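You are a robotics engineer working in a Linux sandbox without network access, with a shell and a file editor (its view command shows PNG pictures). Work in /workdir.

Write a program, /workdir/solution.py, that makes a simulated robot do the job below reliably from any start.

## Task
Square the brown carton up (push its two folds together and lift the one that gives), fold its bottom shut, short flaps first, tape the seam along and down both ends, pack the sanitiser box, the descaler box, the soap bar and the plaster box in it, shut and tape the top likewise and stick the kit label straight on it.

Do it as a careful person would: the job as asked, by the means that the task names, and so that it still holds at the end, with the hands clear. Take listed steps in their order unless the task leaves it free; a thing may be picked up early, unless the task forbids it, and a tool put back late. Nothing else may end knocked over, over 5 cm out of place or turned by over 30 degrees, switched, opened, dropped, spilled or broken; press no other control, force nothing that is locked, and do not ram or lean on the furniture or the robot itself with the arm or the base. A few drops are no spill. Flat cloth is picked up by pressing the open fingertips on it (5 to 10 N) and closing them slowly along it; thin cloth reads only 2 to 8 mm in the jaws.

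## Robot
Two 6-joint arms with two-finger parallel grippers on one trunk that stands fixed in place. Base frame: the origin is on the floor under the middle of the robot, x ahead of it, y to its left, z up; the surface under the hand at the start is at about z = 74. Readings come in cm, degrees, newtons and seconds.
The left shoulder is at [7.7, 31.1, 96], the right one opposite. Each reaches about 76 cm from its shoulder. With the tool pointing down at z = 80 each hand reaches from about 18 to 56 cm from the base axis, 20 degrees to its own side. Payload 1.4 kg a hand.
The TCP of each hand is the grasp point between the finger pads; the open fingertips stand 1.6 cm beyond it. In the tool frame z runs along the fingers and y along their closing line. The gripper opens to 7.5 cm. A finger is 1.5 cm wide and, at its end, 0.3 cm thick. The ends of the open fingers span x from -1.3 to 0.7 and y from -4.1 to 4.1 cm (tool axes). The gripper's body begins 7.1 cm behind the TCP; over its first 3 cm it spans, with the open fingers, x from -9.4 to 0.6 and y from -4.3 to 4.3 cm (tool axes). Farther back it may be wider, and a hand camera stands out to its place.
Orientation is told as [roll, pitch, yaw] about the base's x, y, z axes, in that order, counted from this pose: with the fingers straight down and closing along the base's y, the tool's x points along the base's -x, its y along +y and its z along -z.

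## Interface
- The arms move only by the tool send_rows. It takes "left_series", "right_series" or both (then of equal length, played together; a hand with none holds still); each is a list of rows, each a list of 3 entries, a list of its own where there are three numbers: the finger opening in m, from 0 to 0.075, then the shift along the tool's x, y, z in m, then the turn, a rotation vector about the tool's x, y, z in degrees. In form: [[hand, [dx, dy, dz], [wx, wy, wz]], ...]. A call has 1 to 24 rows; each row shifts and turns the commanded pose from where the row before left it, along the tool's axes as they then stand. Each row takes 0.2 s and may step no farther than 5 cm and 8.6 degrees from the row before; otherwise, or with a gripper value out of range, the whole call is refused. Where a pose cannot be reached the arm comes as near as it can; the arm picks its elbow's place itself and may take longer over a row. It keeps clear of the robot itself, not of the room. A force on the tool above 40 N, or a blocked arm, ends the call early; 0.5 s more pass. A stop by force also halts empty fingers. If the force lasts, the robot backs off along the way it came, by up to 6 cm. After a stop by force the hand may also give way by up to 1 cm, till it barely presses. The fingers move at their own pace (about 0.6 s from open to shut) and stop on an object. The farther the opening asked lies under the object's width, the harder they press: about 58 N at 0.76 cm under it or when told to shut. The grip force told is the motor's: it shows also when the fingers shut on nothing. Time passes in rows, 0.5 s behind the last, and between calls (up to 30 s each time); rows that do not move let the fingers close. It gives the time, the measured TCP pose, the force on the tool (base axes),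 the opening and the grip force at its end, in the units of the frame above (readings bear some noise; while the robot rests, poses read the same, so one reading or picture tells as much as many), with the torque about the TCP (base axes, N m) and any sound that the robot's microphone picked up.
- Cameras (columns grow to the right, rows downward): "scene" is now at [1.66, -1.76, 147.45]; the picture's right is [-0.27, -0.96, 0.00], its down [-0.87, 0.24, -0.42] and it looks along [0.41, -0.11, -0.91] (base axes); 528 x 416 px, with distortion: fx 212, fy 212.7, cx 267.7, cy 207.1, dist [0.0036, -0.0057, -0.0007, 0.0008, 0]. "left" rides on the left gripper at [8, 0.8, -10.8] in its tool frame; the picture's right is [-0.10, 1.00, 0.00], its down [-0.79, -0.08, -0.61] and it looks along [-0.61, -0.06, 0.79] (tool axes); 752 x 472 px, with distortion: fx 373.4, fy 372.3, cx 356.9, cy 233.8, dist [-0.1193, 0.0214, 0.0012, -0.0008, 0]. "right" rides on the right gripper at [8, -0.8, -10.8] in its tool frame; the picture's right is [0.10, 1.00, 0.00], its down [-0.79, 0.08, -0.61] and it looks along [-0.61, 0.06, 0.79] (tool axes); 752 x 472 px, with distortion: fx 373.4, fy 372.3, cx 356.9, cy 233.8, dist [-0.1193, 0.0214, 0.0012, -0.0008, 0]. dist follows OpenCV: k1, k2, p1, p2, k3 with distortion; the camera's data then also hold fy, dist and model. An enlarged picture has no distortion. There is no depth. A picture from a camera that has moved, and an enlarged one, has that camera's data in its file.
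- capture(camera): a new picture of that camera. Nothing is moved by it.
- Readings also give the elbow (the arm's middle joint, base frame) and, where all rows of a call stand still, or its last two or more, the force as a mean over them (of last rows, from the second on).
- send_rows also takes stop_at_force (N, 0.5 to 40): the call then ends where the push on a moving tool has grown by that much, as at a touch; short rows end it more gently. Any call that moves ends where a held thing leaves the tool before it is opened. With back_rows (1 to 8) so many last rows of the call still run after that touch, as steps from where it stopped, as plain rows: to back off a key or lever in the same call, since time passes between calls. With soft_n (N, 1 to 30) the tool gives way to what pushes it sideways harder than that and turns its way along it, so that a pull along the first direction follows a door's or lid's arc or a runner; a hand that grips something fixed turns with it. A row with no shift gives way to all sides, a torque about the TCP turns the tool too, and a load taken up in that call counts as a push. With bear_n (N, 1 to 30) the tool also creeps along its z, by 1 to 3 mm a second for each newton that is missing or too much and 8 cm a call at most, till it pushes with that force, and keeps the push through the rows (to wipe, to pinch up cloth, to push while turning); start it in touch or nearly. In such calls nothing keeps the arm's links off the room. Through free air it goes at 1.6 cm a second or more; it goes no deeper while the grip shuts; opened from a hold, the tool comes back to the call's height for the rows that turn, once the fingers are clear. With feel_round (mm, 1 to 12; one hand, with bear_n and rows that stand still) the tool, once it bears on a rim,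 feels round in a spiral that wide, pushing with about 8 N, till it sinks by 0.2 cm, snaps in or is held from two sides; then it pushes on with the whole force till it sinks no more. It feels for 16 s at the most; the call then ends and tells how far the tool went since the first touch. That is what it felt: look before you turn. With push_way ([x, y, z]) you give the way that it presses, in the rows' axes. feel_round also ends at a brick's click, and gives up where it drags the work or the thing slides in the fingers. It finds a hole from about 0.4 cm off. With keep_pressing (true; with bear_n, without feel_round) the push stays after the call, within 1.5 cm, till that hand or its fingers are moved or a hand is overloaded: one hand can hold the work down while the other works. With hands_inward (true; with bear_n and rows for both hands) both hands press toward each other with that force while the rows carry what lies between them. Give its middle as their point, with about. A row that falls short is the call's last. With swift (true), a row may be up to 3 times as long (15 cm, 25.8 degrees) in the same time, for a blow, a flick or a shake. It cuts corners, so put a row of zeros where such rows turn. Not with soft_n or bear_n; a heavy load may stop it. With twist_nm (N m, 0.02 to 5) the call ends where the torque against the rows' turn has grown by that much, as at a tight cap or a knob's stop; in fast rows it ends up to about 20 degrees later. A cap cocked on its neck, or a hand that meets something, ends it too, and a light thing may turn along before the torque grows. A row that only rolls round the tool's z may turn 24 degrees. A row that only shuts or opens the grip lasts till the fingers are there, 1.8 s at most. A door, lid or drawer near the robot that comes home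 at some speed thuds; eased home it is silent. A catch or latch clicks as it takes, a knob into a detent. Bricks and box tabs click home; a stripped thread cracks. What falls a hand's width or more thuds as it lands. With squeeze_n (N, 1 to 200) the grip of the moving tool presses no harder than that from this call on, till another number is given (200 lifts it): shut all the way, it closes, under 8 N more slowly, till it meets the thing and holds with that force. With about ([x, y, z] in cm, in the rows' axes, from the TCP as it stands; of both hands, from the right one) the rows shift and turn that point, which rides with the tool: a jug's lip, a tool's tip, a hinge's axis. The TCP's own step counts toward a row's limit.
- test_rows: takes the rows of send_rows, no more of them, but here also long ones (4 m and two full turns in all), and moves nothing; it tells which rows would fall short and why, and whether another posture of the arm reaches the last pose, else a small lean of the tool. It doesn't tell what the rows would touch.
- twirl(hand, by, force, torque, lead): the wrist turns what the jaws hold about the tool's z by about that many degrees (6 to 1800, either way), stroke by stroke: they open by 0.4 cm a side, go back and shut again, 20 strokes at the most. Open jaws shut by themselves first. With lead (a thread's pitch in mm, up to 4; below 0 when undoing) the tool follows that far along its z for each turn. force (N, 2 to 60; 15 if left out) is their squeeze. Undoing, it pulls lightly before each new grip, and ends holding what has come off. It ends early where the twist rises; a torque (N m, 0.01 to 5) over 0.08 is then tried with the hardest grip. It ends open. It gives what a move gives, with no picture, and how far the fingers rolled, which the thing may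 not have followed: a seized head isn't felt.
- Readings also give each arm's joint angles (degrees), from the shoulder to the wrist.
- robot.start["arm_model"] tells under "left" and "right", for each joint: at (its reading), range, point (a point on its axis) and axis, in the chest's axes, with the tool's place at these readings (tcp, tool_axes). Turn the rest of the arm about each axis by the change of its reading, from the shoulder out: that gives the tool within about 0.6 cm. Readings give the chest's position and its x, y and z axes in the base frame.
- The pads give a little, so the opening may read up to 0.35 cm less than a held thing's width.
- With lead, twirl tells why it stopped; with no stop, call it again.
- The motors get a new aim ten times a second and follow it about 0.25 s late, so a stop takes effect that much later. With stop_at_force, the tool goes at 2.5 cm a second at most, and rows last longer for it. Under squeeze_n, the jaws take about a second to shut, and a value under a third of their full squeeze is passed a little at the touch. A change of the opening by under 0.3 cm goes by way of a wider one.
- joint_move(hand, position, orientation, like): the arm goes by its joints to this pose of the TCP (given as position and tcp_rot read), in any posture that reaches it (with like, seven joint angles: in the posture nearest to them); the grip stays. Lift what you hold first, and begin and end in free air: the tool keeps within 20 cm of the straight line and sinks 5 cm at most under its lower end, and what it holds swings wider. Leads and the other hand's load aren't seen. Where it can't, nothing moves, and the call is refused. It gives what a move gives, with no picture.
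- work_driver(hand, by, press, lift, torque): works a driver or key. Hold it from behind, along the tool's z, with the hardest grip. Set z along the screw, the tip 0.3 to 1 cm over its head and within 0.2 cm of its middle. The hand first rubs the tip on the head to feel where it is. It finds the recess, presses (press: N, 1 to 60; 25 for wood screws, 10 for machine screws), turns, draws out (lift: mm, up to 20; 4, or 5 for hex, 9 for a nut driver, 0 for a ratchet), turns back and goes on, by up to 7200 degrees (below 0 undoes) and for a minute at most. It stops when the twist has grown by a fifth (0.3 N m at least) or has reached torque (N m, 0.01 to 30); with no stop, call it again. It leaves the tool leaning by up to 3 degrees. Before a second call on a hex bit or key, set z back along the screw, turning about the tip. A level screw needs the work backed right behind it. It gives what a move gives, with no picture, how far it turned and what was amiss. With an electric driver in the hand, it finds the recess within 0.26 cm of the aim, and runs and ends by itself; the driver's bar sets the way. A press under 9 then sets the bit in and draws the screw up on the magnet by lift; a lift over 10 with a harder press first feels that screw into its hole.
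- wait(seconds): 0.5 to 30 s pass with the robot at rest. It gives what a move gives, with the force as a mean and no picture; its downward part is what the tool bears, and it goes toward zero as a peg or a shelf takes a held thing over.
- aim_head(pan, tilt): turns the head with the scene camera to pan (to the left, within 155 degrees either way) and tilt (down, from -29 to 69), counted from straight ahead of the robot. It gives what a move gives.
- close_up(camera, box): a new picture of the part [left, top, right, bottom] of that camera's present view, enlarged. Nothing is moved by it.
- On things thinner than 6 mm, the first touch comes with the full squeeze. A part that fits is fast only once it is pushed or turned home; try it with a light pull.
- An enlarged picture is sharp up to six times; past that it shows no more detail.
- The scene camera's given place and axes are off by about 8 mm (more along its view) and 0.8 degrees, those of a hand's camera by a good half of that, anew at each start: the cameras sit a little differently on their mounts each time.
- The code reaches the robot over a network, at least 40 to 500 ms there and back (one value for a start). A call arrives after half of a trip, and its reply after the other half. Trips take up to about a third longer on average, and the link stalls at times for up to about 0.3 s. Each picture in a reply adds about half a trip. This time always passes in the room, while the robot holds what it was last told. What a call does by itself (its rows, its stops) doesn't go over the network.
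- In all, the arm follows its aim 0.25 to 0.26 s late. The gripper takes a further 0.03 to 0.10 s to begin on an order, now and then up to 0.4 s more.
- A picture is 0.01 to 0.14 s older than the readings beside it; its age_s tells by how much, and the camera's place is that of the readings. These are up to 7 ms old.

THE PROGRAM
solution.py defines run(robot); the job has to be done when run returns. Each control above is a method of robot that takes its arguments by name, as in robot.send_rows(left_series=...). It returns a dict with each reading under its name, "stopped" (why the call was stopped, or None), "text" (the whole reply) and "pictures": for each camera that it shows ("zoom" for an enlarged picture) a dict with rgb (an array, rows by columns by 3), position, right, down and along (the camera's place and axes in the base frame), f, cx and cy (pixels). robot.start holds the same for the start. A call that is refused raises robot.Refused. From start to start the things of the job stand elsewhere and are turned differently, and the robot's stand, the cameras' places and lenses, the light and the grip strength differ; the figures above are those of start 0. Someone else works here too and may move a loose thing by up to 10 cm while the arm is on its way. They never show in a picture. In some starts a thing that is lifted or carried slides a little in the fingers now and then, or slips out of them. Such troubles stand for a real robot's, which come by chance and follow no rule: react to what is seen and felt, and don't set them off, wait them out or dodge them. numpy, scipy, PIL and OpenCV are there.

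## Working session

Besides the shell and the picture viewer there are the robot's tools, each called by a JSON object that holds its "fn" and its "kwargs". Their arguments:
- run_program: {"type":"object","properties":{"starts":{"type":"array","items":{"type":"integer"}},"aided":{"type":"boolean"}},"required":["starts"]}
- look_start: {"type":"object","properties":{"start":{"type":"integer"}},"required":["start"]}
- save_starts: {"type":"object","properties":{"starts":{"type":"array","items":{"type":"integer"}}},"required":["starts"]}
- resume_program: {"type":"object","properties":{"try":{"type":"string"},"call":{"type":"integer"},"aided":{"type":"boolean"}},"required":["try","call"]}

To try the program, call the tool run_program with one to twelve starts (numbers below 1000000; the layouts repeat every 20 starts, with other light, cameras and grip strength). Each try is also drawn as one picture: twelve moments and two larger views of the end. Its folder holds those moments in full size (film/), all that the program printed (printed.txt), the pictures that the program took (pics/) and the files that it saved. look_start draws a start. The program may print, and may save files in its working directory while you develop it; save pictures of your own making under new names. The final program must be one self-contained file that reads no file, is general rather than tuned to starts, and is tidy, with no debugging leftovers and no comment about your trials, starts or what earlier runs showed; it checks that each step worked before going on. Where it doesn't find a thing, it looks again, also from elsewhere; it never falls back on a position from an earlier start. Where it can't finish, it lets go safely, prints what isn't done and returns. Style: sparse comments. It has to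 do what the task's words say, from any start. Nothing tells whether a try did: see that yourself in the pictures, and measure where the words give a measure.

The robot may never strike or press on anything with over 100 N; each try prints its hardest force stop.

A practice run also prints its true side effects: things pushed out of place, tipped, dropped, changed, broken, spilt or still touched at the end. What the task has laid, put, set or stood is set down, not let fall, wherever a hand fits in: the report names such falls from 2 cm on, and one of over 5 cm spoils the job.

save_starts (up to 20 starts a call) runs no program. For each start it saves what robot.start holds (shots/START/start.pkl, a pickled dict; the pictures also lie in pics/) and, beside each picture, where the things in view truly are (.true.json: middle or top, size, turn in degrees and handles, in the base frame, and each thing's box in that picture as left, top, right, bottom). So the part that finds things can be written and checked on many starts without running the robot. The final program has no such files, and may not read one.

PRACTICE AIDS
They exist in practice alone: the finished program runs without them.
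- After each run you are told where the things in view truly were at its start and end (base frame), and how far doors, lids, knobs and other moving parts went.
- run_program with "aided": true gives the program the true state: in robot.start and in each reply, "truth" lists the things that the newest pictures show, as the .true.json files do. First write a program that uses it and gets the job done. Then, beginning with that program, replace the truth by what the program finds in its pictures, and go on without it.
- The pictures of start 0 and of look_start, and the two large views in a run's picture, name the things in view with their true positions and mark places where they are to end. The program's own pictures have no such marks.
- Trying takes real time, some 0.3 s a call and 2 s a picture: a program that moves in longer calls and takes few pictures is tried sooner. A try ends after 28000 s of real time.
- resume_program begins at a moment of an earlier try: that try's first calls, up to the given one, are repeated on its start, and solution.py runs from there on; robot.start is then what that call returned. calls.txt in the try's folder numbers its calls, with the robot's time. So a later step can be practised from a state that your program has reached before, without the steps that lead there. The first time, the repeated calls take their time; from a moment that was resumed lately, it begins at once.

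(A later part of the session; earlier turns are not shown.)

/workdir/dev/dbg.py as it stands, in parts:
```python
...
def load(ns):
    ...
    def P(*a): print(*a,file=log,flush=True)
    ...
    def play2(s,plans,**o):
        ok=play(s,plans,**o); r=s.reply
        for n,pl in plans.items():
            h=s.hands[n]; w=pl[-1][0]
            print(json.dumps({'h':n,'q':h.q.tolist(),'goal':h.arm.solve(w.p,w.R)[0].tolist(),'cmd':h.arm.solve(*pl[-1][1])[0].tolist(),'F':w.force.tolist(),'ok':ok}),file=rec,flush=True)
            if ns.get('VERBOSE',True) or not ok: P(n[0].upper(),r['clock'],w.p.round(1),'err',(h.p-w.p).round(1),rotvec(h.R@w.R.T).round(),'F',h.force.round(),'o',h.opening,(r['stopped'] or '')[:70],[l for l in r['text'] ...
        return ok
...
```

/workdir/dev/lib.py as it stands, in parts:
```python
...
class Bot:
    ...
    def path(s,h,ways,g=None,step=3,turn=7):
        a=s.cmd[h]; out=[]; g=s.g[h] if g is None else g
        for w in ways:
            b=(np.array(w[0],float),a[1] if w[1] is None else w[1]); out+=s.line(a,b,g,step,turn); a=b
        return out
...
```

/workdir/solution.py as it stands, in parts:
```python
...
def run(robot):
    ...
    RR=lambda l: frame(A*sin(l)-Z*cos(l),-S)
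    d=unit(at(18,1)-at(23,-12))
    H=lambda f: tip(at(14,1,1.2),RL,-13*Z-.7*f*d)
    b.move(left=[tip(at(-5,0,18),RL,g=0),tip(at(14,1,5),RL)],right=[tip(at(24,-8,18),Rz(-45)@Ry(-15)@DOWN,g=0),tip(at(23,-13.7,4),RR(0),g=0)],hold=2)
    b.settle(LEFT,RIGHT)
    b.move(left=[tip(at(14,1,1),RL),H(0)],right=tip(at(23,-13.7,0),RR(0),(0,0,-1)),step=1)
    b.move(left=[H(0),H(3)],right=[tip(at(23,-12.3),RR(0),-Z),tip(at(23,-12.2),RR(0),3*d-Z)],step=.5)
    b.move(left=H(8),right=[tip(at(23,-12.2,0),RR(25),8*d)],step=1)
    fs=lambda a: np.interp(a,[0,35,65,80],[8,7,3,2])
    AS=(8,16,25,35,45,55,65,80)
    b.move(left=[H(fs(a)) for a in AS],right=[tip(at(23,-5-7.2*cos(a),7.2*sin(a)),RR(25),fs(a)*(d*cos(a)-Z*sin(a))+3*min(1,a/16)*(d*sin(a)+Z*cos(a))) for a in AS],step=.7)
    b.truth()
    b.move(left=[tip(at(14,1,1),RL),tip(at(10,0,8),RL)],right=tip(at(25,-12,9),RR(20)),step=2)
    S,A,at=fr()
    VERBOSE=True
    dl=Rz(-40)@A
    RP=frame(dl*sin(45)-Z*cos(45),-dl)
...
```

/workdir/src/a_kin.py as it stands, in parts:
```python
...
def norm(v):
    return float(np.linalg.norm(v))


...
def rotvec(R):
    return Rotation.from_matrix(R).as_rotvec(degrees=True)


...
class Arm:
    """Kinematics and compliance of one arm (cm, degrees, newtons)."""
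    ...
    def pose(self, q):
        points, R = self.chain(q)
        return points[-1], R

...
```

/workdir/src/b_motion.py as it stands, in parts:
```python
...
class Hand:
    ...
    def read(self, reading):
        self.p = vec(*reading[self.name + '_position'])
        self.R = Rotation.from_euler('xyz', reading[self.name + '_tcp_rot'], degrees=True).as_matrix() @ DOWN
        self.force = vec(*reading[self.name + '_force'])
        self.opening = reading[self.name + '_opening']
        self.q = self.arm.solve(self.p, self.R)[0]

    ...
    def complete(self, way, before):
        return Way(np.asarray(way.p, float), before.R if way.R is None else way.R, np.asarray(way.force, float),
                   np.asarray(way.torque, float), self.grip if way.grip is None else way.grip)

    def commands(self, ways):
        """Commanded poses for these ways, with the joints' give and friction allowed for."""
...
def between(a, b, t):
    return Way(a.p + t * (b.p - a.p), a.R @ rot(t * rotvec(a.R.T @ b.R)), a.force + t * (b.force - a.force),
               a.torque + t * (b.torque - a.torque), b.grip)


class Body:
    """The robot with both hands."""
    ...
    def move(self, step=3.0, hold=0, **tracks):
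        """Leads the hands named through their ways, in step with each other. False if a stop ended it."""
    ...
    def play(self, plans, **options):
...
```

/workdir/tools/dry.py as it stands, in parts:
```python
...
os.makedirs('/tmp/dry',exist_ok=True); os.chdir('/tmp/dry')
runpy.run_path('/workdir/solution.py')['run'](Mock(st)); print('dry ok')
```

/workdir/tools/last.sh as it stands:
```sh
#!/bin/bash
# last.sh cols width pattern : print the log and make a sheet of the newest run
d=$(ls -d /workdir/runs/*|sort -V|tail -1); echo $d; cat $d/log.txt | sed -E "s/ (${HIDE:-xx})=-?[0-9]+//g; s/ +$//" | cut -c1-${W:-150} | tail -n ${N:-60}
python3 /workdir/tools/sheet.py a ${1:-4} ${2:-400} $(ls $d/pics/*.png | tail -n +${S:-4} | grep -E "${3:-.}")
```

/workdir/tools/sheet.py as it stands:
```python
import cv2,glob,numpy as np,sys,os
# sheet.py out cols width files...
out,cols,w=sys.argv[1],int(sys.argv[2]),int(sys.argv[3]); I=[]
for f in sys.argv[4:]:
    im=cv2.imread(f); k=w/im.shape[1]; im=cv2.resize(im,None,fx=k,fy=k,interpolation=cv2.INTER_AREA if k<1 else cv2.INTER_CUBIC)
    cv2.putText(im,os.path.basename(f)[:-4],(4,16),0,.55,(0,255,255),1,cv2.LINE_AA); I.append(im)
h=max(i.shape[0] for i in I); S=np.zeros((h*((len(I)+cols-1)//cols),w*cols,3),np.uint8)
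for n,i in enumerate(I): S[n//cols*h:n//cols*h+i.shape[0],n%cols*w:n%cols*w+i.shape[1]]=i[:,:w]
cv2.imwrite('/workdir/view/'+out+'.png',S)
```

```bash
cd /workdir; HIDE='ltf|ftf|btf|bw|lbf|rtf|rbf' tools/last.sh 3 450 zoom
```

```text
/workdir/runs/032_start2
   T ([46.9, -7.4, 74.2], -81.0, 0) fbf=0 lw=2 bbf=0
L 15.1 [ 47.9 -10.7  76.3] err [-0.1 -0.1  0.6] [-0. -0.  0.] F [-0.  2.  5.] o 0.0 stopped in row 13 (left hand): the arm was blocked (hand on someth
R 15.1 [ 36.3 -22.2  75.3] err [0.4 0.1 0.2] [ 0. -1.  0.] F [-0. -0. -1.] o 0.0 stopped in row 13 (left hand): the arm was blocked (hand on something
L 21.1 [ 47.9 -10.7  76.3] err [ 0.4 -0.2  0.7] [ 0. -1.  0.] F [-1. -1.  0.] o 0.0 stopped in row 24 (left hand): the arm was blocked (hand on someth
R 21.1 [ 42.2 -21.3  82.4] err [-3.5 -0.8 -2. ] [-2.  6. -0.] F [ 0. -0. -0.] o 0.0 stopped in row 24 (left hand): the arm was blocked (hand on someth
   T ([47.4, -7.6, 74.2], -78.0, 0) bbf=-20 lw=2 fbf=0
   T ([46.9, -7.3, 74.2], -77.0, 0) lw=2 bbf=-18 fbf=0
L 25.5 [ 34.8 -16.1  77.5] err [-0.8  0.5 -0.4] [ 1.  2. -1.] F [-1.  2.  0.] o 0.0
R 25.5 [ 50.9 -33.6  79.4] err [0.5 0.3 0.4] [ 1. -2.  0.] F [-3.  0.  0.] o 4.02
L 26.5 [ 34.8 -16.1  77.5] err [ 0.2 -0.5  0.7] [-1. -1.  0.] F [-1.  2.  1.] o 0.0
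R 26.5 [ 50.9 -33.6  79.4] err [0.2 0.1 0.5] [ 0. -1. -0.] F [-2.  1.  1.] o 4.02
L 27.5 [ 34.8 -16.1  77.5] err [ 0.2 -0.5  0.5] [-1. -1.  0.] F [0. 2. 1.] o 0.0
R 27.5 [ 50.9 -33.6  79.4] err [0.  0.1 0.1] [-0.  0. -0.] F [-2. -0. -0.] o 4.02
L 29.3 [ 37.4 -15.5  75.3] err [-0.8 -0.4  0.4] [-0.  1. -1.] F [-4.  4.  7.] o 0.0
R 29.3 [ 50.8 -33.1  75.6] err [-0.   0.7  0.3] [-0.  0.  0.] F [-1.  1.  5.] o 4.02
L 31.2 [ 37.4 -15.5  75.3] err [-1.  -0.3  0.1] [ 0.  2. -2.] F [-6.  5. 18.] o 0.0
   T ([48.0, -7.1, 74.2], -76.0, 0) fbf=0 bbf=-13 lw=2
L 33.0 [ 37.4 -15.5  75.3] err [-1.  -0.4  0.1] [ 0.  1. -2.] F [-6.  7. 18.] o 0.0
R 33.0 [ 50.5 -31.8  75.6] err [-0.8  1.1 -0.1] [2. 2. 1.] F [ 3. -5.  6.] o 4.02
   T ([48.2, -5.9, 74.2], -79.0, 0) bbf=-13 fbf=0 lw=2
L 33.9 [ 37.4 -15.5  75.3] err [-1.  -0.4  0.1] [ 0.  1. -2.] F [-7.  5. 19.] o 0.0
R 33.9 [ 50.5 -31.6  76.8] err [-2.2  1.8 -0.7] [3. 5. 1.] F [ 1. -1. -2.] o 4.02
   T ([48.4, -4.7, 74.2], -82.0, 0) bbf=-14 fbf=0 lw=2
L 35.3 [ 37.4 -15.5  75.3] err [-1.  -0.4  0.1] [ 0.  1. -2.] F [-6.  6. 19.] o 0.0
R 35.3 [ 50.2 -30.5  79.8] err [-2.1  2.1 -0.5] [3. 5. 2.] F [ 1.  0. -1.] o 4.02
   T ([48.4, -4.2, 74.2], -83.0, 0) bbf=-14 fbf=0 lw=2
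L 37.6 [ 37.4 -15.5  75.3] err [-1.  -0.4  0.1] [ 0.  1. -2.] F [-5.  6. 18.] o 0.0
R 37.6 [ 49.6 -27.8  83.8] err [-1.8  1.7 -0.3] [3. 4. 2.] F [ 0.  0. -1.] o 4.02
   T ([48.4, -4.2, 74.2], -83.0, 0) bbf=-14 fbf=0 lw=2
L 39.6 [ 37.4 -15.5  75.3] err [-1.  -0.4  0.1] [ 0.  1. -2.] F [-5.  6. 18.] o 0.0
R 39.6 [ 48.7 -23.9  86.6] err [-1.5  1.5 -0.4] [3. 3. 2.] F [ 1.  0. -1.] o 4.02
   T ([48.4, -4.2, 74.2], -83.0, 0) bbf=-14 fbf=0 lw=2
L 41.8 [ 37.4 -15.5  75.3] err [-1.  -0.3  0.1] [ 0.  1. -2.] F [-6.  7. 18.] o 0.0
R 41.8 [ 47.6 -19.4  87.8] err [-1.7  1.3 -0.4] [2. 3. 1.] F [3. 0. 0.] o 4.02
   T ([48.4, -4.2, 74.2], -83.0, 0) bbf=-14 fbf=0 lw=2
L 43.5 [ 37.4 -15.5  75.3] err [-1.  -0.4  0.1] [ 1.  1. -2.] F [-7.  7. 17.] o 0.0
R 43.5 [ 46.9 -16.   87.8] err [-1.3  1.5 -0. ] [3. 2. 2.] F [1. 0. 1.] o 4.02
   T ([48.4, -4.2, 74.2], -83.0, 0) bbf=-14 fbf=0 lw=2
L 45.1 [ 37.4 -15.5  75.3] err [-1.  -0.3  0.1] [ 1.  1. -2.] F [-6.  6. 19.] o 0.0
R 45.1 [ 46.2 -13.1  86.9] err [-1.2  1.2 -0.2] [2. 2. 1.] F [0. 0. 1.] o 4.02
   T ([48.4, -4.2, 74.2], -83.0, 0) bbf=-14 fbf=0 lw=2
L 46.7 [ 37.4 -15.5  75.3] err [-1.  -0.3  0.1] [ 1.  1. -2.] F [-5.  6. 19.] o 0.0
R 46.7 [ 45.7 -10.8  85.5] err [-1.1  0.6 -0.6] [0. 2. 1.] F [ 0. -1.  1.] o 4.02
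   T ([48.4, -4.2, 74.2], -83.0, 0) bbf=-14 fbf=0 lw=2
L 48.0 [ 37.4 -15.5  75.3] err [-1.  -0.3  0.1] [ 1.  1. -2.] F [-6.  6. 20.] o 0.0
R 48.0 [45.3 -9.3 84. ] err [-1.1  0.2 -1. ] [-1.  1.  1.] F [ 0. -0.  1.] o 4.02
   T ([48.4, -4.2, 74.2], -83.0, 0) bbf=-14 fbf=0 lw=2
L 52.0 [ 37.4 -15.5  75.3] err [-1.  -0.3  0.1] [ 1.  1. -2.] F [-5.  6. 18.] o 0.0
R 52.0 [ 48.  -21.1  87.4] err [0.2 0.1 0.6] [ 1. -2. -0.] F [-5.  1.  0.] o 4.02
   T ([48.4, -4.2, 74.2], -83.0, 0) bbf=-14 fbf=0 lw=2
L 55.4 [ 32.3 -14.1  79. ] err [-0.8  0.6 -0.8] [ 1.  2. -1.] F [ 1. -2. -0.] o 0.0
   T ([48.4, -4.2, 74.2], -83.0, 0) bbf=-14 fbf=0 lw=2
```

View /workdir/view/a.png

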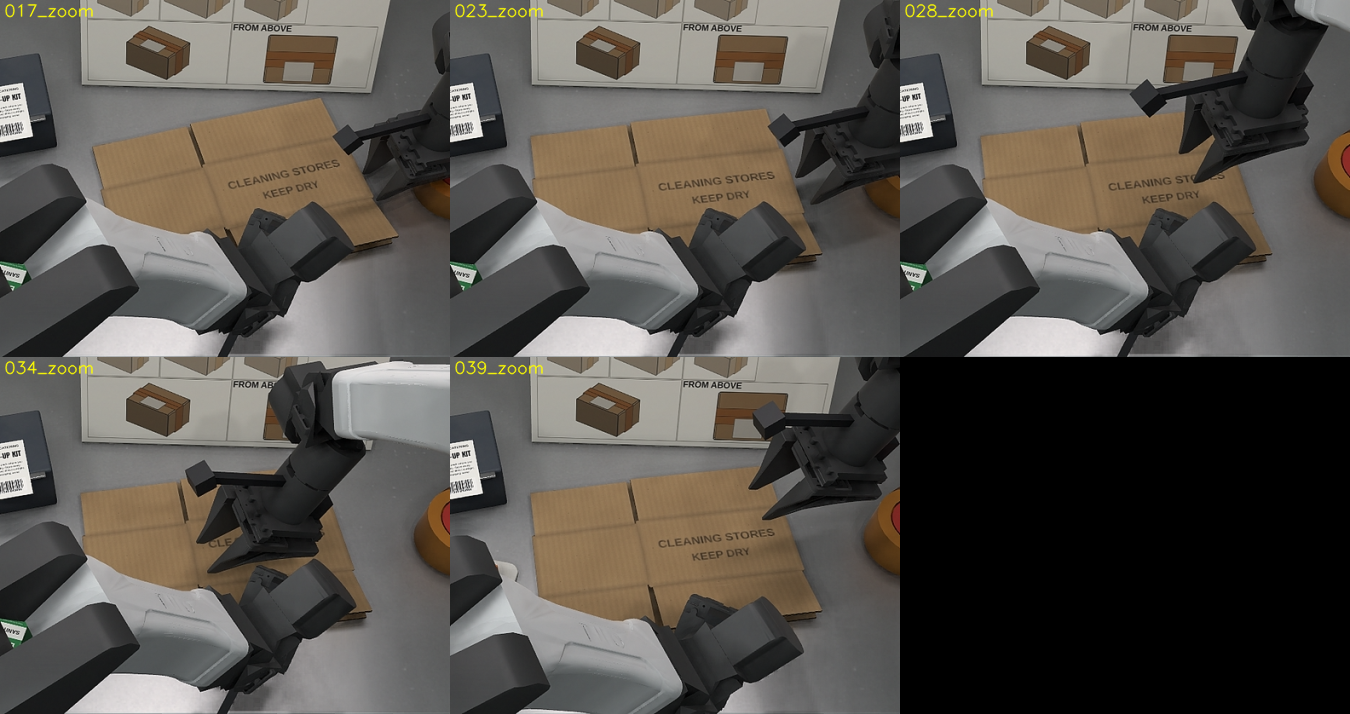

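```bash
cd /workdir; sed -n 1,14p runs/032*/calls.txt | cut -c1-330; grep -h blocked runs/*/calls.txt | cut -c1-300 | head; python3 - <<'EOF'
import json,glob,numpy as np
np.set_printoptions(precision=1,suppress=True,linewidth=170)
for r in ('032','028'):
  print(r)
  for l in open(glob.glob(f'/workdir/runs/{r}*/rec.jsonl')[0]).readlines()[:24]:
    d=json.loads(l)
    if d['h']=='left': print(np.array(d['cmd'])-d['goal'],np.array(d['cmd'])-d['q'],d['ok'])
EOF
```

```text
1 4.5 s send_rows
2 5.5 s send_rows
3 6.4 s send_rows
4 9.4 s send_rows
5 11.4 s send_rows
6 15.1 s send_rows
7 21.1 s send_rows
8 23.3 s send_rows
9 25.5 s send_rows
10 26.5 s send_rows
11 27.5 s send_rows
12 29.3 s send_rows
13 29.3 s close_up
14 31.2 s send_rows
032
[ 0.2  0.9 -0.9  0.9  0.7  0.7] [ 0.2  1.4 -1.8  1.3  0.8  0.7] True
[ 0.2  5.6  3.9  8.  -0.   0.7] [ 0.   6.3  3.2  7.5 -0.2  0.6] True
[ 1.1  5.6  4.   8.7 -2.1  1.2] [ 0.7  6.3  3.3  8.  -2.4  1. ] True
[ 2.5  5.8  4.2  9.9 -5.6  2. ] [ 2.3  6.6  3.9  9.6 -6.   1.7] False
[ 0.3  6.3  2.3  7.7 -2.8 -0.4] [ 0.3  6.5  3.3  7.4 -3.5 -0. ] False
[-0.2 -0.9  0.9  0.9 -0.7 -0.7] [-0.6 -1.5  0.4  0.4 -0.2 -0.5] True
[ 0.2  0.9 -0.9 -0.9  0.7  0.7] [ 0.1  1.4 -2.1 -1.8  1.9  0.4] True
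[ 0.1  1.4 -2.1 -1.8  1.9  0.4] [-0.1  1.8 -1.6 -1.7  1.5  0. ] True
[-0.1  1.8 -1.6 -1.7  1.5  0. ] [-0.2  1.8 -0.9 -1.3  1.1 -0.4] True
[-0.2  2.6 -1.  -0.2 -1.2 -0.7] [-0.8  3.4 -1.1 -1.3  0.2 -0.8] True
[-0.2  6.5  1.3  7.1 -3.5 -0.7] [-0.8  7.   1.4  5.4 -1.8 -0.4] True
[-0.1  5.8  0.3  2.2 -4.3 -0.1] [-0.7  6.4  0.3  0.8 -2.5  0.3] True
028
[ 0.2  0.9 -0.9  0.9  0.7  0.7] [ 0.2  1.4 -1.8  1.3  0.8  0.7] True
[ 0.3  6.2  4.1  7.1 -0.   0.7] [ 0.   7.3  3.9  2.1 -0.4  0.7] True
[ 1.1  6.3  4.2  8.  -2.1  1.2] [ 0.6  7.5  3.8  3.3 -2.5  1.2] True
[ 2.5  6.5  4.5  9.5 -5.4  2. ] [ 1.9  7.7  4.1  4.8 -5.8  1.9] True
[ 2.5  6.5  4.5  9.5 -5.4  2. ] [ 1.9  7.7  4.   4.9 -5.9  1.9] True
[ 2.5  6.5  4.5  9.5 -5.4  2. ] [ 1.9  7.7  3.7  5.7 -6.   2. ] True
[ 2.5  6.5  4.5  9.5 -5.4  2. ] [ 1.9  7.6  3.9  5.6 -6.2  1.9] True
[ 2.5  6.5  4.5  9.5 -5.4  2. ] [ 1.9  7.5  4.   5.5 -6.2  1.9] True
[ 2.2  6.5  4.4  9.2 -4.6  1.8] [ 1.6  7.5  4.   5.2 -5.4  1.7] True
[ 1.8  6.4  4.4  8.8 -3.9  1.6] [ 1.3  7.4  4.2  4.6 -4.6  1.6] True
[ 1.5  6.4  4.3  8.5 -3.1  1.4] [ 1.   7.4  4.   4.5 -3.9  1.4] True
```

```bash
cd /workdir; sed -i "s/(r\['stopped'\] or '')\[:70\]/(r['stopped'] or '')[:400]/" dev/dbg.py; cp solution.py dev/exp_square.py; python3 - <<'EOF'
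s=open('/workdir/solution.py').read()
s=s[:s.index("    fs=lambda")]+"    P(b.reply['text'])\n"
open('/workdir/solution.py','w').write(s)
EOF
grep -h -o "the arm was blocked.*" runs/*/log.txt runs/*/printed.txt | sort | uniq -c | cut -c1-250
```

```text
      4 the arm was blocked (hand on something  
      2 the arm was blocked (hand on something outside); the commanded pose is now the measured one 
```

{"fn": "run_program", "kwargs": {"starts": [2]}}

```text
start 2: the program crashed; ended at 0 s after 0 calls; force stops 0; side effects: none; picture: runs/033_start2/film.png
truly, at the start (base frame, cm): brown carton middle [46.9, -7.4, 74.2], turned -81.0 degrees; sanitiser box middle [36.3, 16.4, 76.6], turned 75.0 degrees; brown carton inside top [42.5, -8.2, 81.3], turned -81.0 degrees; descaler box middle [38.9, 28.1, 76.3], turned 80.0 degrees; soap bar middle [44.5, 14.5, 76.1], turned 75.0 degrees; plaster box middle [47.1, 26.3, 76.2], turned 80.0 degrees; kit label middle [57.5, 16.2, 81.5], turned -77.0 degrees; brown carton left bottom flap middle [38.2, -5.8, 74.8], turned to 0.0 degrees (shut 90.0, open 0.0); brown carton front bottom flap middle [38.4, -8.9, 74.2], turned to 0.0 degrees (shut 90.0, open 0.0); brown carton left wall middle [46.4, -4.5, 74.8], turned to 2.0 degrees (shut 90.0, open 0.0); brown carton back bottom flap middle [40.7, -22.7, 75.1], turned to 0.0 degrees (shut 90.0, open 0.0); brown carton back wall middle [49.2, -21.2, 75.1], turned to 178.0 degrees (shut 90.0, open 0.0); brown carton left top flap middle [54.5, -3.1, 74.8], turned to 0.0 degrees (shut 90.0, open 0.0); stores board middle [41.7, 21.3, 74.4], turned 77.0 degrees; brown carton front top flap middle [55.4, -6.0, 74.2], turned to 0.0 degrees (shut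 90.0, open 0.0); brown carton back top flap middle [57.7, -19.8, 75.1], turned to 0.0 degrees (shut 90.0, open 0.0)
truly, at the end (base frame, cm): brown carton middle [46.9, -7.4, 74.2], turned -81.0 degrees; sanitiser box middle [36.3, 16.4, 76.6], turned 75.0 degrees; brown carton inside top [42.5, -8.2, 81.3], turned -81.0 degrees; descaler box middle [38.9, 28.1, 76.3], turned 80.0 degrees; soap bar middle [44.5, 14.5, 76.1], turned 75.0 degrees; plaster box middle [47.1, 26.3, 76.2], turned 80.0 degrees; kit label middle [57.5, 16.2, 81.5], turned -77.0 degrees; brown carton left bottom flap middle [38.2, -5.8, 74.8], turned to 0.0 degrees (shut 90.0, open 0.0); brown carton front bottom flap middle [38.4, -8.9, 74.2], turned to 0.0 degrees (shut 90.0, open 0.0); brown carton left wall middle [46.4, -4.5, 74.8], turned to 2.0 degrees (shut 90.0, open 0.0); brown carton back bottom flap middle [40.7, -22.7, 75.1], turned to 0.0 degrees (shut 90.0, open 0.0); brown carton back wall middle [49.2, -21.2, 75.1], turned to 178.0 degrees (shut 90.0, open 0.0); brown carton left top flap middle [54.5, -3.1, 74.8], turned to 0.0 degrees (shut 90.0, open 0.0); stores board middle [41.7, 21.3, 74.4], turned 77.0 degrees; brown carton front top flap middle [55.4, -6.0, 74.2], turned to 0.0 degrees (shut 90.0, open 0.0); brown carton back top flap middle [57.7, -19.8, 75.1], turned to 0.0 degrees (shut 90.0, open 0.0)
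truly, parts that move: brown carton left bottom flap turns from 90 (shut) to 0 (open) degrees: 0 at the start, 0 to 0 on the way, 0 at the end; brown carton front bottom flap turns from 90 (shut) to 0 (open) degrees: 0 at the start, 0 to 0 on the way, 0 at the end; brown carton left wall turns from 90 (shut) to 0 (open) degrees: 2 at the start, 2 to 2 on the way, 2 at the end; brown carton back bottom flap turns from 90 (shut) to 0 (open) degrees: 0 at the start, 0 to 0 on the way, 0 at the end; brown carton back wall turns from 90 (shut) to 0 (open) degrees: 178 at the start, 178 to 178 on the way, 178 at the end; brown carton left top flap turns from 90 (shut) to 0 (open) degrees: 0 at the start, 0 to 0 on the way, 0 at the end; brown carton front top flap turns from 90 (shut) to 0 (open) degrees: 0 at the start, 0 to 0 on the way, 0 at the end; brown carton back top flap turns from 90 (shut) to 0 (open) degrees: 0 at the start, 0 to 0 on the way, 0 at the end
Traceback (most recent call last):
  File "solution.py", line 12, in run
    S,A,at=fr()
           ~~^^
  File "solution.py", line 10, in fr
    c=b.truth()['C']; S=Rz(c['yaw'])@X; A=Rz(90)@S; O=vec(*c['centre'][:2],74)-10*S
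      ~~~~~~~~~^^^^^
KeyError: 'C'
```

```bash
cd /workdir; d=$(ls -d /workdir/runs/*|sort -V|tail -1); cat $d/log.txt | cut -c1-600 | head
```

```text
   T None 
```

```bash
cd /workdir; python3 - <<'EOF'
import json,glob,numpy as np
np.set_printoptions(precision=1,suppress=True,linewidth=170)
exec(open('src/a_kin.py').read())
out=[]
for f in sorted(glob.glob('/workdir/runs/*/rec.jsonl')):
  for l in open(f):
    d=json.loads(l)
    if 'cmd' not in d or len(d['cmd'])!=6: continue
    a=Arm(d['h']); pc,Rc=a.pose(np.array(d['cmd'])); pm,Rm=a.pose(np.array(d['q'] if d['ok'] else d['goal']))
    out.append((norm(pc-pm),norm(rotvec(Rc@Rm.T)),f.split('/')[3],d['h'],d['ok'],np.array(d['cmd'])-np.array(d['q']),np.array(d['F'])))
out.sort(key=lambda t:-t[0])
seen=set()
for o in out:
    k=(o[2],o[3],o[4],round(o[0]/2))
    if k in seen or (o[0]<7 and o[4]): continue
    seen.add(k); print('%.1f %.0f'%o[:2],*o[2:])
EOF
```

```text
16.0 33 030_start2 right True [ 10.1   2.9   3.4  11.2 -28.8   0.4] [ -5.6  35.3 -13. ]
14.9 31 030_start2 right True [  9.3   2.5   3.1  10.4 -26.4   0.6] [ -5.1  32.5 -12. ]
14.8 20 025_start2 left True [ 2.3  9.   4.8  5.1 -4.6  1. ] [ -4.8  -2.8 -14. ]
13.4 19 026_start2 left True [ 1.7  8.3  4.3  5.2 -5.9  1.5] [ -5.   -2.5 -13. ]
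13.3 19 027_start2 left True [ 1.7  8.2  4.2  5.2 -6.1  1.8] [ -5.   -2.5 -13. ]
13.0 21 032_start2 left False [ 2.3  6.6  3.9  9.6 -6.   1.7] [ -4.8  -2.8 -13. ]
13.0 24 031_start2 right True [  7.9   1.9   0.8  -1.3 -23.6   4. ] [-1.3  7.9 -6. ]
12.9 18 026_start2 left True [ 1.2  8.1  4.5  4.3 -4.4  1.2] [ -3.6  -1.7 -13. ]
12.8 26 030_start2 right True [  8.    1.8   2.6   8.8 -22.    1. ] [-4.3 26.9 -9.9]
12.8 17 027_start2 left True [ 1.2  8.2  4.1  4.6 -4.6  1.4] [ -3.6  -1.7 -13. ]
12.7 18 028_start2 left True [ 1.9  7.5  4.   5.5 -6.2  1.9] [ -5.   -2.5 -13. ]
11.6 18 032_start2 left True [ 0.7  6.3  3.3  8.  -2.4  1. ] [ -1.8  -1.1 -13. ]
11.4 22 029_start22 right True [  6.5   0.7   1.9   4.4 -20.6   1. ] [-3.2 20.4 -7.5]
10.9 14 028_start2 left True [ 0.   7.1  3.7  3.5 -1.2  0.7] [  0.   0. -13.]
10.8 21 029_start22 right True [  6.1  -0.2   1.1   5.2 -19.7   0.7] [-3.1 19.6 -2.8]
10.7 17 032_start2 left False [ 0.3  6.5  3.3  7.4 -3.5 -0. ] [ -1.2  -0.7 -13. ]
10.5 18 031_start2 right True [  6.9   0.9   0.6   1.9 -17.8   4. ] [-1.4  8.6 -5. ]
10.4 12 020_start2 left True [0.2 8.  3.2 0.9 0.1 0.5] [  0.   0. -12.]
10.3 20 030_start2 right True [  6.4   1.1   1.9   7.1 -17.1   1. ] [-3.4 21.3 -7.9]
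10.3 18 028_start2 right True [  6.4   1.    0.6   3.5 -17.6   3.8] [-1.7  8.5 -5. ]
9.9 16 027_start2 left True [ 3.6 -4.5 -3.3 -5.4 -8.9  3.8] [-0.5 -3.4  0.8]
9.8 14 032_start2 left True [-0.8  7.   1.4  5.4 -1.8 -0.4] [  0.   0. -12.]
9.8 19 029_start2 right True [  6.    0.9   1.6   6.7 -16.3   0.7] [-3.2 20.4 -7.5]
9.7 19 029_start42 right True [  5.9   0.9   2.1   6.3 -16.3   0.4] [-3.2 20.4 -7.5]
8.9 16 031_start2 right True [  5.7   0.8   0.1   3.5 -15.    3.2] [-1.4  9.  -4.1]
8.9 15 028_start2 right True [  5.7   0.1   0.4   4.9 -14.    3.1] [-1.7  9.  -4.1]
8.8 17 027_start2 left True [  4.3  -1.1  -2.4  -6.9 -11.3   3.7] [-0.4 -2.9  0.9]
8.7 16 029_start42 right True [  5.8   2.    1.5   4.7 -13.9   0.8] [ -2.9  18.4 -11.7]
8.5 15 027_start2 right True [ 0.3 -2.7 -3.8 -8.6 -3.3  1.5] [7.2 3.5 2.9]
8.5 15 026_start2 right True [ 0.2 -2.6 -3.7 -8.7 -3.1  1.7] [7.2 3.5 2.9]
8.5 11 032_start2 left True [-0.8  6.7  0.9  3.4 -2.3  0.2] [  0.9  -1.6 -12. ]
8.4 16 029_start2 right True [  5.6   2.2   2.1   3.8 -13.7   0.8] [ -2.9  18.4 -11.7]
8.4 16 029_start22 right True [  5.    1.5   0.8   1.9 -15.    0.9] [-2.3 14.2 -9. ]
7.7 13 022_start2 left True [ 0.6  3.9  0.9  8.6  2.5 -1.2] [ 0.  0. -8.]
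7.6 7 019_start2 left True [-0.1  6.3  3.1 -2.8 -0.7  0.4] [  0.   0. -10.]
6.9 14 032_start2 right False [ 0.2 -1.8 -1.7 -9.2 -3.1  1. ] [6.9 4.  0. ]
6.1 11 027_start2 right False [ 1.9  3.2  1.6  7.1 -0.  -2.8] [  1.4   3.  -15. ]
1.8 3 032_start2 right False [ 0.6  1.4 -5.2 -5.  -1.4  1.7] [ 2.9  1.7 -1.4]
1.8 2 027_start2 left False [ 6.2  2.6 -8.5 -1.1 -6.2  3.6] [-0.4 -2.9  0.8]
0.9 2 024_start2 right False [ 1.3  2.3 -1.8 -0.8  1.8  0.3] [ 0.  0. -1.]
```

```bash
cd /workdir; cat > solution.py <<'EOF'
import sys,os
sys.path.insert(0,'/workdir/dev')
import dbg; dbg.load(globals())
def tip(p,R,F=ZERO,g=None,off=ZERO): return Way(vec(*p)-R@(1.4*Z+off),R,vec(*F),np.cross(R@(1.4*Z+off),F),g)
def run(robot):
    global VERBOSE
    VERBOSE=False
    b=Body(robot); RL=Rz(-35)@Ry(-35)@DOWN; p=vec(47.9,-10.7,75)
    b.move(left=[tip(p+vec(0,15,15),RL,g=0),tip(p+4*Z,RL)],right=tip((30,-45,95),Rz(-30)@DOWN)); b.move(left=tip(p,RL),step=1)
    h=b.left; d=vec(-.86,-.5,0)
    def go(F,n,both=False):
        w0=h.goal; w1=h.complete(tip(p,RL,F),w0); p0=h.p; c0=h.command[0]; t0=b.reply['clock']
        pl={LEFT:h.commands([between(w0,w1,(k+1)/n) for k in range(n)])}
        if both:
            r=b.right; v0=r.complete(r.goal,r.goal); v1=v0._replace(p=v0.p+both*Z); pl[RIGHT]=r.commands([between(v0,v1,(k+1)/n) for k in range(n)])
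        c1=pl[LEFT][-1][1][0]
        ok=Body.play.__closure__ and b.play(pl)
        P('F',F,'rows',n,'both',both,'cmdmove %.1f moved %.2f lag %.1f dt %.1f'%(norm(c1-c0),norm(h.p-p0),norm(c1-h.p),b.reply['clock']-t0),h.force.round(),'OK' if ok else 'BLOCK')
        if not ok: b.move(left=tip(p,RL,F),step=2)
    go(-13*Z,7); go(-13*Z,24); go(-13*Z,24,3)
    go(-13*Z+2*d,4); go(-13*Z+5.6*d,13); go(-13*Z+2*d,13); go(-13*Z+5.6*d,6); go(-13*Z+2*d,6);  go(-13*Z+5.6*d,24); go(-13*Z+5*d,24); go(-13*Z,24)
    go(-13*Z+5.6*d,13,-3); go(-13*Z,13,3); go(-13*Z+5.6*d,6,-3);go(-13*Z,6,3)
    go(-2*Z,6); go(-6*Z,24); go(-10*Z,24); go(-16*Z,24); go(-20*Z,12); go(-2*Z,24); go(-16*Z,24)
EOF
```

```text
(no output)
```

{"fn": "run_program", "kwargs": {"starts": [2], "aided": true}}

```text
start 2: the program ran to its end; ended at 113 s after 34 calls; force stops 0; side effects: kit carton left is still touched; picture: runs/034_start2/film.png
truly, at the start (base frame, cm): brown carton middle [46.9, -7.4, 74.2], turned -81.0 degrees; sanitiser box middle [36.3, 16.4, 76.6], turned 75.0 degrees; brown carton inside top [42.5, -8.2, 81.3], turned -81.0 degrees; descaler box middle [38.9, 28.1, 76.3], turned 80.0 degrees; soap bar middle [44.5, 14.5, 76.1], turned 75.0 degrees; plaster box middle [47.1, 26.3, 76.2], turned 80.0 degrees; kit label middle [57.5, 16.2, 81.5], turned -77.0 degrees; brown carton left bottom flap middle [38.2, -5.8, 74.8], turned to 0.0 degrees (shut 90.0, open 0.0); brown carton front bottom flap middle [38.4, -8.9, 74.2], turned to 0.0 degrees (shut 90.0, open 0.0); brown carton left wall middle [46.4, -4.5, 74.8], turned to 2.0 degrees (shut 90.0, open 0.0); brown carton back bottom flap middle [40.7, -22.7, 75.1], turned to 0.0 degrees (shut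 90.0, open 0.0); brown carton back wall middle [49.2, -21.2, 75.1], turned to 178.0 degrees (shut 90.0, open 0.0); brown carton left top flap middle [54.5, -3.1, 74.8], turned to 0.0 degrees (shut 90.0, open 0.0); stores board middle [41.7, 21.3, 74.4], turned 77.0 degrees; brown carton front top flap middle [55.4, -6.0, 74.2], turned to 0.0 degrees (shut 90.0, open 0.0); brown carton back top flap middle [57.7, -19.8, 75.1], turned to 0.0 degrees (shut 90.0, open 0.0)
truly, at the end (base frame, cm): brown carton middle [47.1, -7.7, 74.2], turned -81.0 degrees; sanitiser box middle [36.3, 16.4, 76.6], turned 75.0 degrees; brown carton inside top [42.7, -8.5, 81.3], turned -81.0 degrees; descaler box middle [38.9, 28.1, 76.3], turned 80.0 degrees; soap bar middle [44.5, 14.5, 76.1], turned 75.0 degrees; plaster box middle [47.1, 26.3, 76.2], turned 80.0 degrees; kit label middle [57.5, 16.2, 81.5], turned -77.0 degrees; brown carton left wall middle [46.6, -4.8, 74.8], turned to 2.0 degrees (shut 90.0, open 0.0); brown carton front bottom flap middle [38.6, -9.1, 74.2], turned to 0.1 degrees (shut 90.0, open 0.0); brown carton front top flap middle [55.6, -6.3, 74.2], turned to 0.1 degrees (shut 90.0, open 0.0); brown carton left bottom flap middle [38.5, -6.1, 74.8], turned to 0.0 degrees (shut 90.0, open 0.0); brown carton left top flap middle [54.8, -3.4, 74.8], turned to 0.0 degrees (shut 90.0, open 0.0); brown carton back wall middle [49.4, -21.5, 75.0], turned to 178.0 degrees (shut 90.0, open 0.0); brown carton back bottom flap middle [40.9, -23.0, 75.0], turned to 0.0 degrees (shut 90.0, open 0.0); brown carton right wall middle [49.9, -24.5, 74.4], turned to 2.0 degrees (shut 90.0, open 0.0); brown carton back top flap middle [57.9, -20.1, 75.0], turned to 0.0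 degrees (shut 90.0, open 0.0)
truly, parts that move: brown carton left bottom flap turns from 90 (shut) to 0 (open) degrees: 0 at the start, 0 to 0 on the way, 0 at the end; brown carton front bottom flap turns from 90 (shut) to 0 (open) degrees: 0 at the start, 0 to 0.1 on the way, 0.1 at the end; brown carton left wall turns from 90 (shut) to 0 (open) degrees: 2 at the start, 2 to 2 on the way, 2 at the end; brown carton back bottom flap turns from 90 (shut) to 0 (open) degrees: 0 at the start, 0 to 0 on the way, 0 at the end; brown carton back wall turns from 90 (shut) to 0 (open) degrees: 178 at the start, 178 to 178 on the way, 178 at the end; brown carton left top flap turns from 90 (shut) to 0 (open) degrees: 0 at the start, 0 to 0 on the way, 0 at the end; brown carton front top flap turns from 90 (shut) to 0 (open) degrees: 0 at the start, 0 to 0.1 on the way, 0.1 at the end; brown carton back top flap turns from 90 (shut) to 0 (open) degrees: 0 at the start, 0 to 0 on the way, 0 at the end
```

```bash
cd /workdir; d=$(ls -d /workdir/runs/*|sort -V|tail -1); cat $d/log.txt | cut -c1-200 | head -40
```

```text
F [ -0.  -0. -13.] rows 7 both False cmdmove 10.4 moved 0.51 lag 11.7 dt 1.9 [-1.  1. 15.] OK
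F [ -0.  -0. -13.] rows 24 both False cmdmove 0.0 moved 0.02 lag 11.7 dt 5.5 [-1.  2. 17.] OK
F [ -0.  -0. -13.] rows 24 both 3 cmdmove 0.0 moved 0.01 lag 11.7 dt 5.4 [-2.  0. 17.] OK
F [ -1.72  -1.   -13.  ] rows 4 both False cmdmove 1.4 moved 0.27 lag 12.1 dt 1.4 [-1.  2. 19.] OK
L 24.2 [ 47.2 -10.2  76.1] err [-0.1 -0.4  0.8] [-0. -0.  0.] F [-1.  1.  4.] o 0.01 stopped in row 13 (left hand): the arm was blocked (hand on something outside); the commanded pose is now the measu
F [ -4.82  -2.8  -13.  ] rows 13 both False cmdmove 2.4 moved 0.59 lag 13.8 dt 3.7 [-1.  1.  4.] BLOCK
L 26.1 [ 47.2 -10.2  76.1] err [-0.2 -0.4  0.8] [-0. -1. -0.] F [-2.  1.  5.] o 0.01 stopped in row 4 (left hand): the arm was blocked (hand on something outside); the commanded pose is now the measur
F [ -1.72  -1.   -13.  ] rows 13 both False cmdmove 11.8 moved 0.59 lag 11.2 dt 3.1 [-2.  3. 17.] OK
L 31.5 [ 47.2 -10.2  76.1] err [-0.1 -0.4  0.8] [-0. -0. -0.] F [-1.  1.  4.] o 0.01 stopped in row 6 (left hand): the arm was blocked (hand on something outside); the commanded pose is now the measur
F [ -4.82  -2.8  -13.  ] rows 6 both False cmdmove 2.5 moved 0.59 lag 12.9 dt 2.3 [-1.  1.  4.] BLOCK
L 33.4 [ 47.2 -10.2  76.1] err [-0.2 -0.4  0.7] [-1. -1. -0.] F [-1. -0.  4.] o 0.01 stopped in row 4 (left hand): the arm was blocked (hand on something outside); the commanded pose is now the measur
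L 35.7 [ 47.2 -10.2  76.1] err [-0.1 -0.4  0.8] [-0. -1. -0.] F [-1.  2.  4.] o 0.01 stopped in row 6 (left hand): the arm was blocked (hand on something outside); the commanded pose is now the measur
F [ -1.72  -1.   -13.  ] rows 6 both False cmdmove 11.9 moved 0.13 lag 12.0 dt 2.3 [-1.  2.  4.] BLOCK
L 43.0 [ 47.2 -10.2  76.1] err [-0.1 -0.4  0.8] [-1. -1. -0.] F [-1.  0.  4.] o 0.01 stopped in row 24 (left hand): the arm was blocked (hand on something outside); the commanded pose is now the measu
F [ -4.82  -2.8  -13.  ] rows 24 both False cmdmove 2.5 moved 0.61 lag 13.4 dt 5.9 [-1.  0.  4.] BLOCK
L 44.9 [ 47.2 -10.2  76.1] err [-0.1 -0.4  0.8] [-0. -0. -0.] F [-1.  1.  4.] o 0.01 stopped in row 4 (left hand): the arm was blocked (hand on something outside); the commanded pose is now the measur
L 50.8 [ 47.2 -10.2  76.1] err [-0.1 -0.4  0.8] [-1. -1. -0.] F [-3.  1.  5.] o 0.01 stopped in row 24 (left hand): the arm was blocked (hand on something outside); the commanded pose is now the measu
F [ -4.3  -2.5 -13. ] rows 24 both False cmdmove 13.6 moved 0.01 lag 13.6 dt 5.9 [-3.  1.  5.] BLOCK
L 52.7 [ 47.2 -10.2  76.1] err [-0.1 -0.4  0.8] [-0. -0. -0.] F [-2.  1.  5.] o 0.01 stopped in row 4 (left hand): the arm was blocked (hand on something outside); the commanded pose is now the measur
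F [ -0.  -0. -13.] rows 24 both False cmdmove 12.1 moved 0.60 lag 11.5 dt 5.4 [-2.  1. 19.] OK
L 61.8 [ 47.2 -10.2  76.1] err [-0.1 -0.5  0.8] [-1. -1. -0.] F [-1.  1.  5.] o 0.01 stopped in row 13 (left hand): the arm was blocked (hand on something outside); the commanded pose is now the measu
R 61.8 [ 30.  -45.   96.4] err [-0.2 -0.3 -0.5] [ 0.  0. -0.] F [-1.  0. -0.] o 7.47 stopped in row 13 (left hand): the arm was blocked (hand on something outside); the commanded pose is now the measu
F [ -4.82  -2.8  -13.  ] rows 13 both -3 cmdmove 3.8 moved 0.61 lag 13.6 dt 3.7 [-1.  1.  5.] BLOCK
L 63.7 [ 47.2 -10.2  76.1] err [-0.1 -0.5  0.8] [-0. -0. -0.] F [-1.  1.  4.] o 0.01 stopped in row 4 (left hand): the arm was blocked (hand on something outside); the commanded pose is now the measur
F [ -0.  -0. -13.] rows 13 both 3 cmdmove 12.4 moved 0.64 lag 11.8 dt 3.2 [-2.  1. 18.] OK
L 69.2 [ 47.2 -10.2  76.1] err [-0.1 -0.5  0.8] [-1. -1. -0.] F [-1.  1.  5.] o 0.01 stopped in row 6 (left hand): the arm was blocked (hand on something outside); the commanded pose is now the measur
R 69.2 [ 29.8 -45.3  95.9] err [-0.   0.  -0.2] [0. 0. 0.] F [-0. -0.  0.] o 7.47 stopped in row 6 (left hand): the arm was blocked (hand on something outside); the commanded pose is now the measured 
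F [ -4.82  -2.8  -13.  ] rows 6 both -3 cmdmove 3.8 moved 0.66 lag 13.9 dt 2.3 [-1.  1.  5.] BLOCK
L 71.1 [ 47.2 -10.2  76.1] err [-0.1 -0.5  0.8] [-0. -0. -0.] F [-1.  1.  4.] o 0.01 stopped in row 4 (left hand): the arm was blocked (hand on something outside); the commanded pose is now the measur
F [ -0.  -0. -13.] rows 6 both 3 cmdmove 12.4 moved 0.66 lag 11.8 dt 1.7 [-1.  0. 18.] OK
F [-0. -0. -2.] rows 6 both False cmdmove 8.8 moved 0.48 lag 3.6 dt 1.8 [-3.  3. 10.] OK
F [-0. -0. -6.] rows 24 both False cmdmove 3.2 moved 0.14 lag 6.7 dt 5.4 [-3.  4. 11.] OK
F [ -0.  -0. -10.] rows 24 both False cmdmove 3.2 moved 0.15 lag 9.7 dt 5.5 [-1.  1. 15.] OK
L 91.4 [ 47.2 -10.2  76.1] err [ 0.1 -0.4  0.8] [-1. -1. -0.] F [-2.  2.  5.] o 0.01 stopped in row 24 (left hand): the arm was blocked (hand on something outside); the commanded pose is now the measu
F [ -0.  -0. -16.] rows 24 both False cmdmove 4.7 moved 0.43 lag 14.7 dt 5.9 [-2.  2.  5.] BLOCK
L 93.5 [ 47.2 -10.2  76.1] err [ 0.1 -0.4  0.8] [-0. -1. -0.] F [-1.  1.  5.] o 0.01 stopped in row 5 (left hand): the arm was blocked (hand on something outside); the commanded pose is now the measur
L 97.1 [ 47.2 -10.2  76.1] err [ 0.1 -0.4  0.7] [-1. -1. -0.] F [-2.  2.  5.] o 0.01 stopped in row 12 (left hand): the arm was blocked (hand on something outside); the commanded pose is now the measu
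F [ -0.  -0. -20.] rows 12 both False cmdmove 17.7 moved 0.05 lag 17.7 dt 3.6 [-2.  2.  5.] BLOCK
L 99.5 [ 47.2 -10.2  76.1] err [ 0.1 -0.4  0.7] [-0. -1. -0.] F [-2.  2.  6.] o 0.01 stopped in row 6 (left hand): the arm was blocked (hand on something outside); the commanded pose is now the measur
F [-0. -0. -2.] rows 24 both False cmdmove 3.7 moved 0.15 lag 3.6 dt 5.4 [-0.  0.  9.] OK
```

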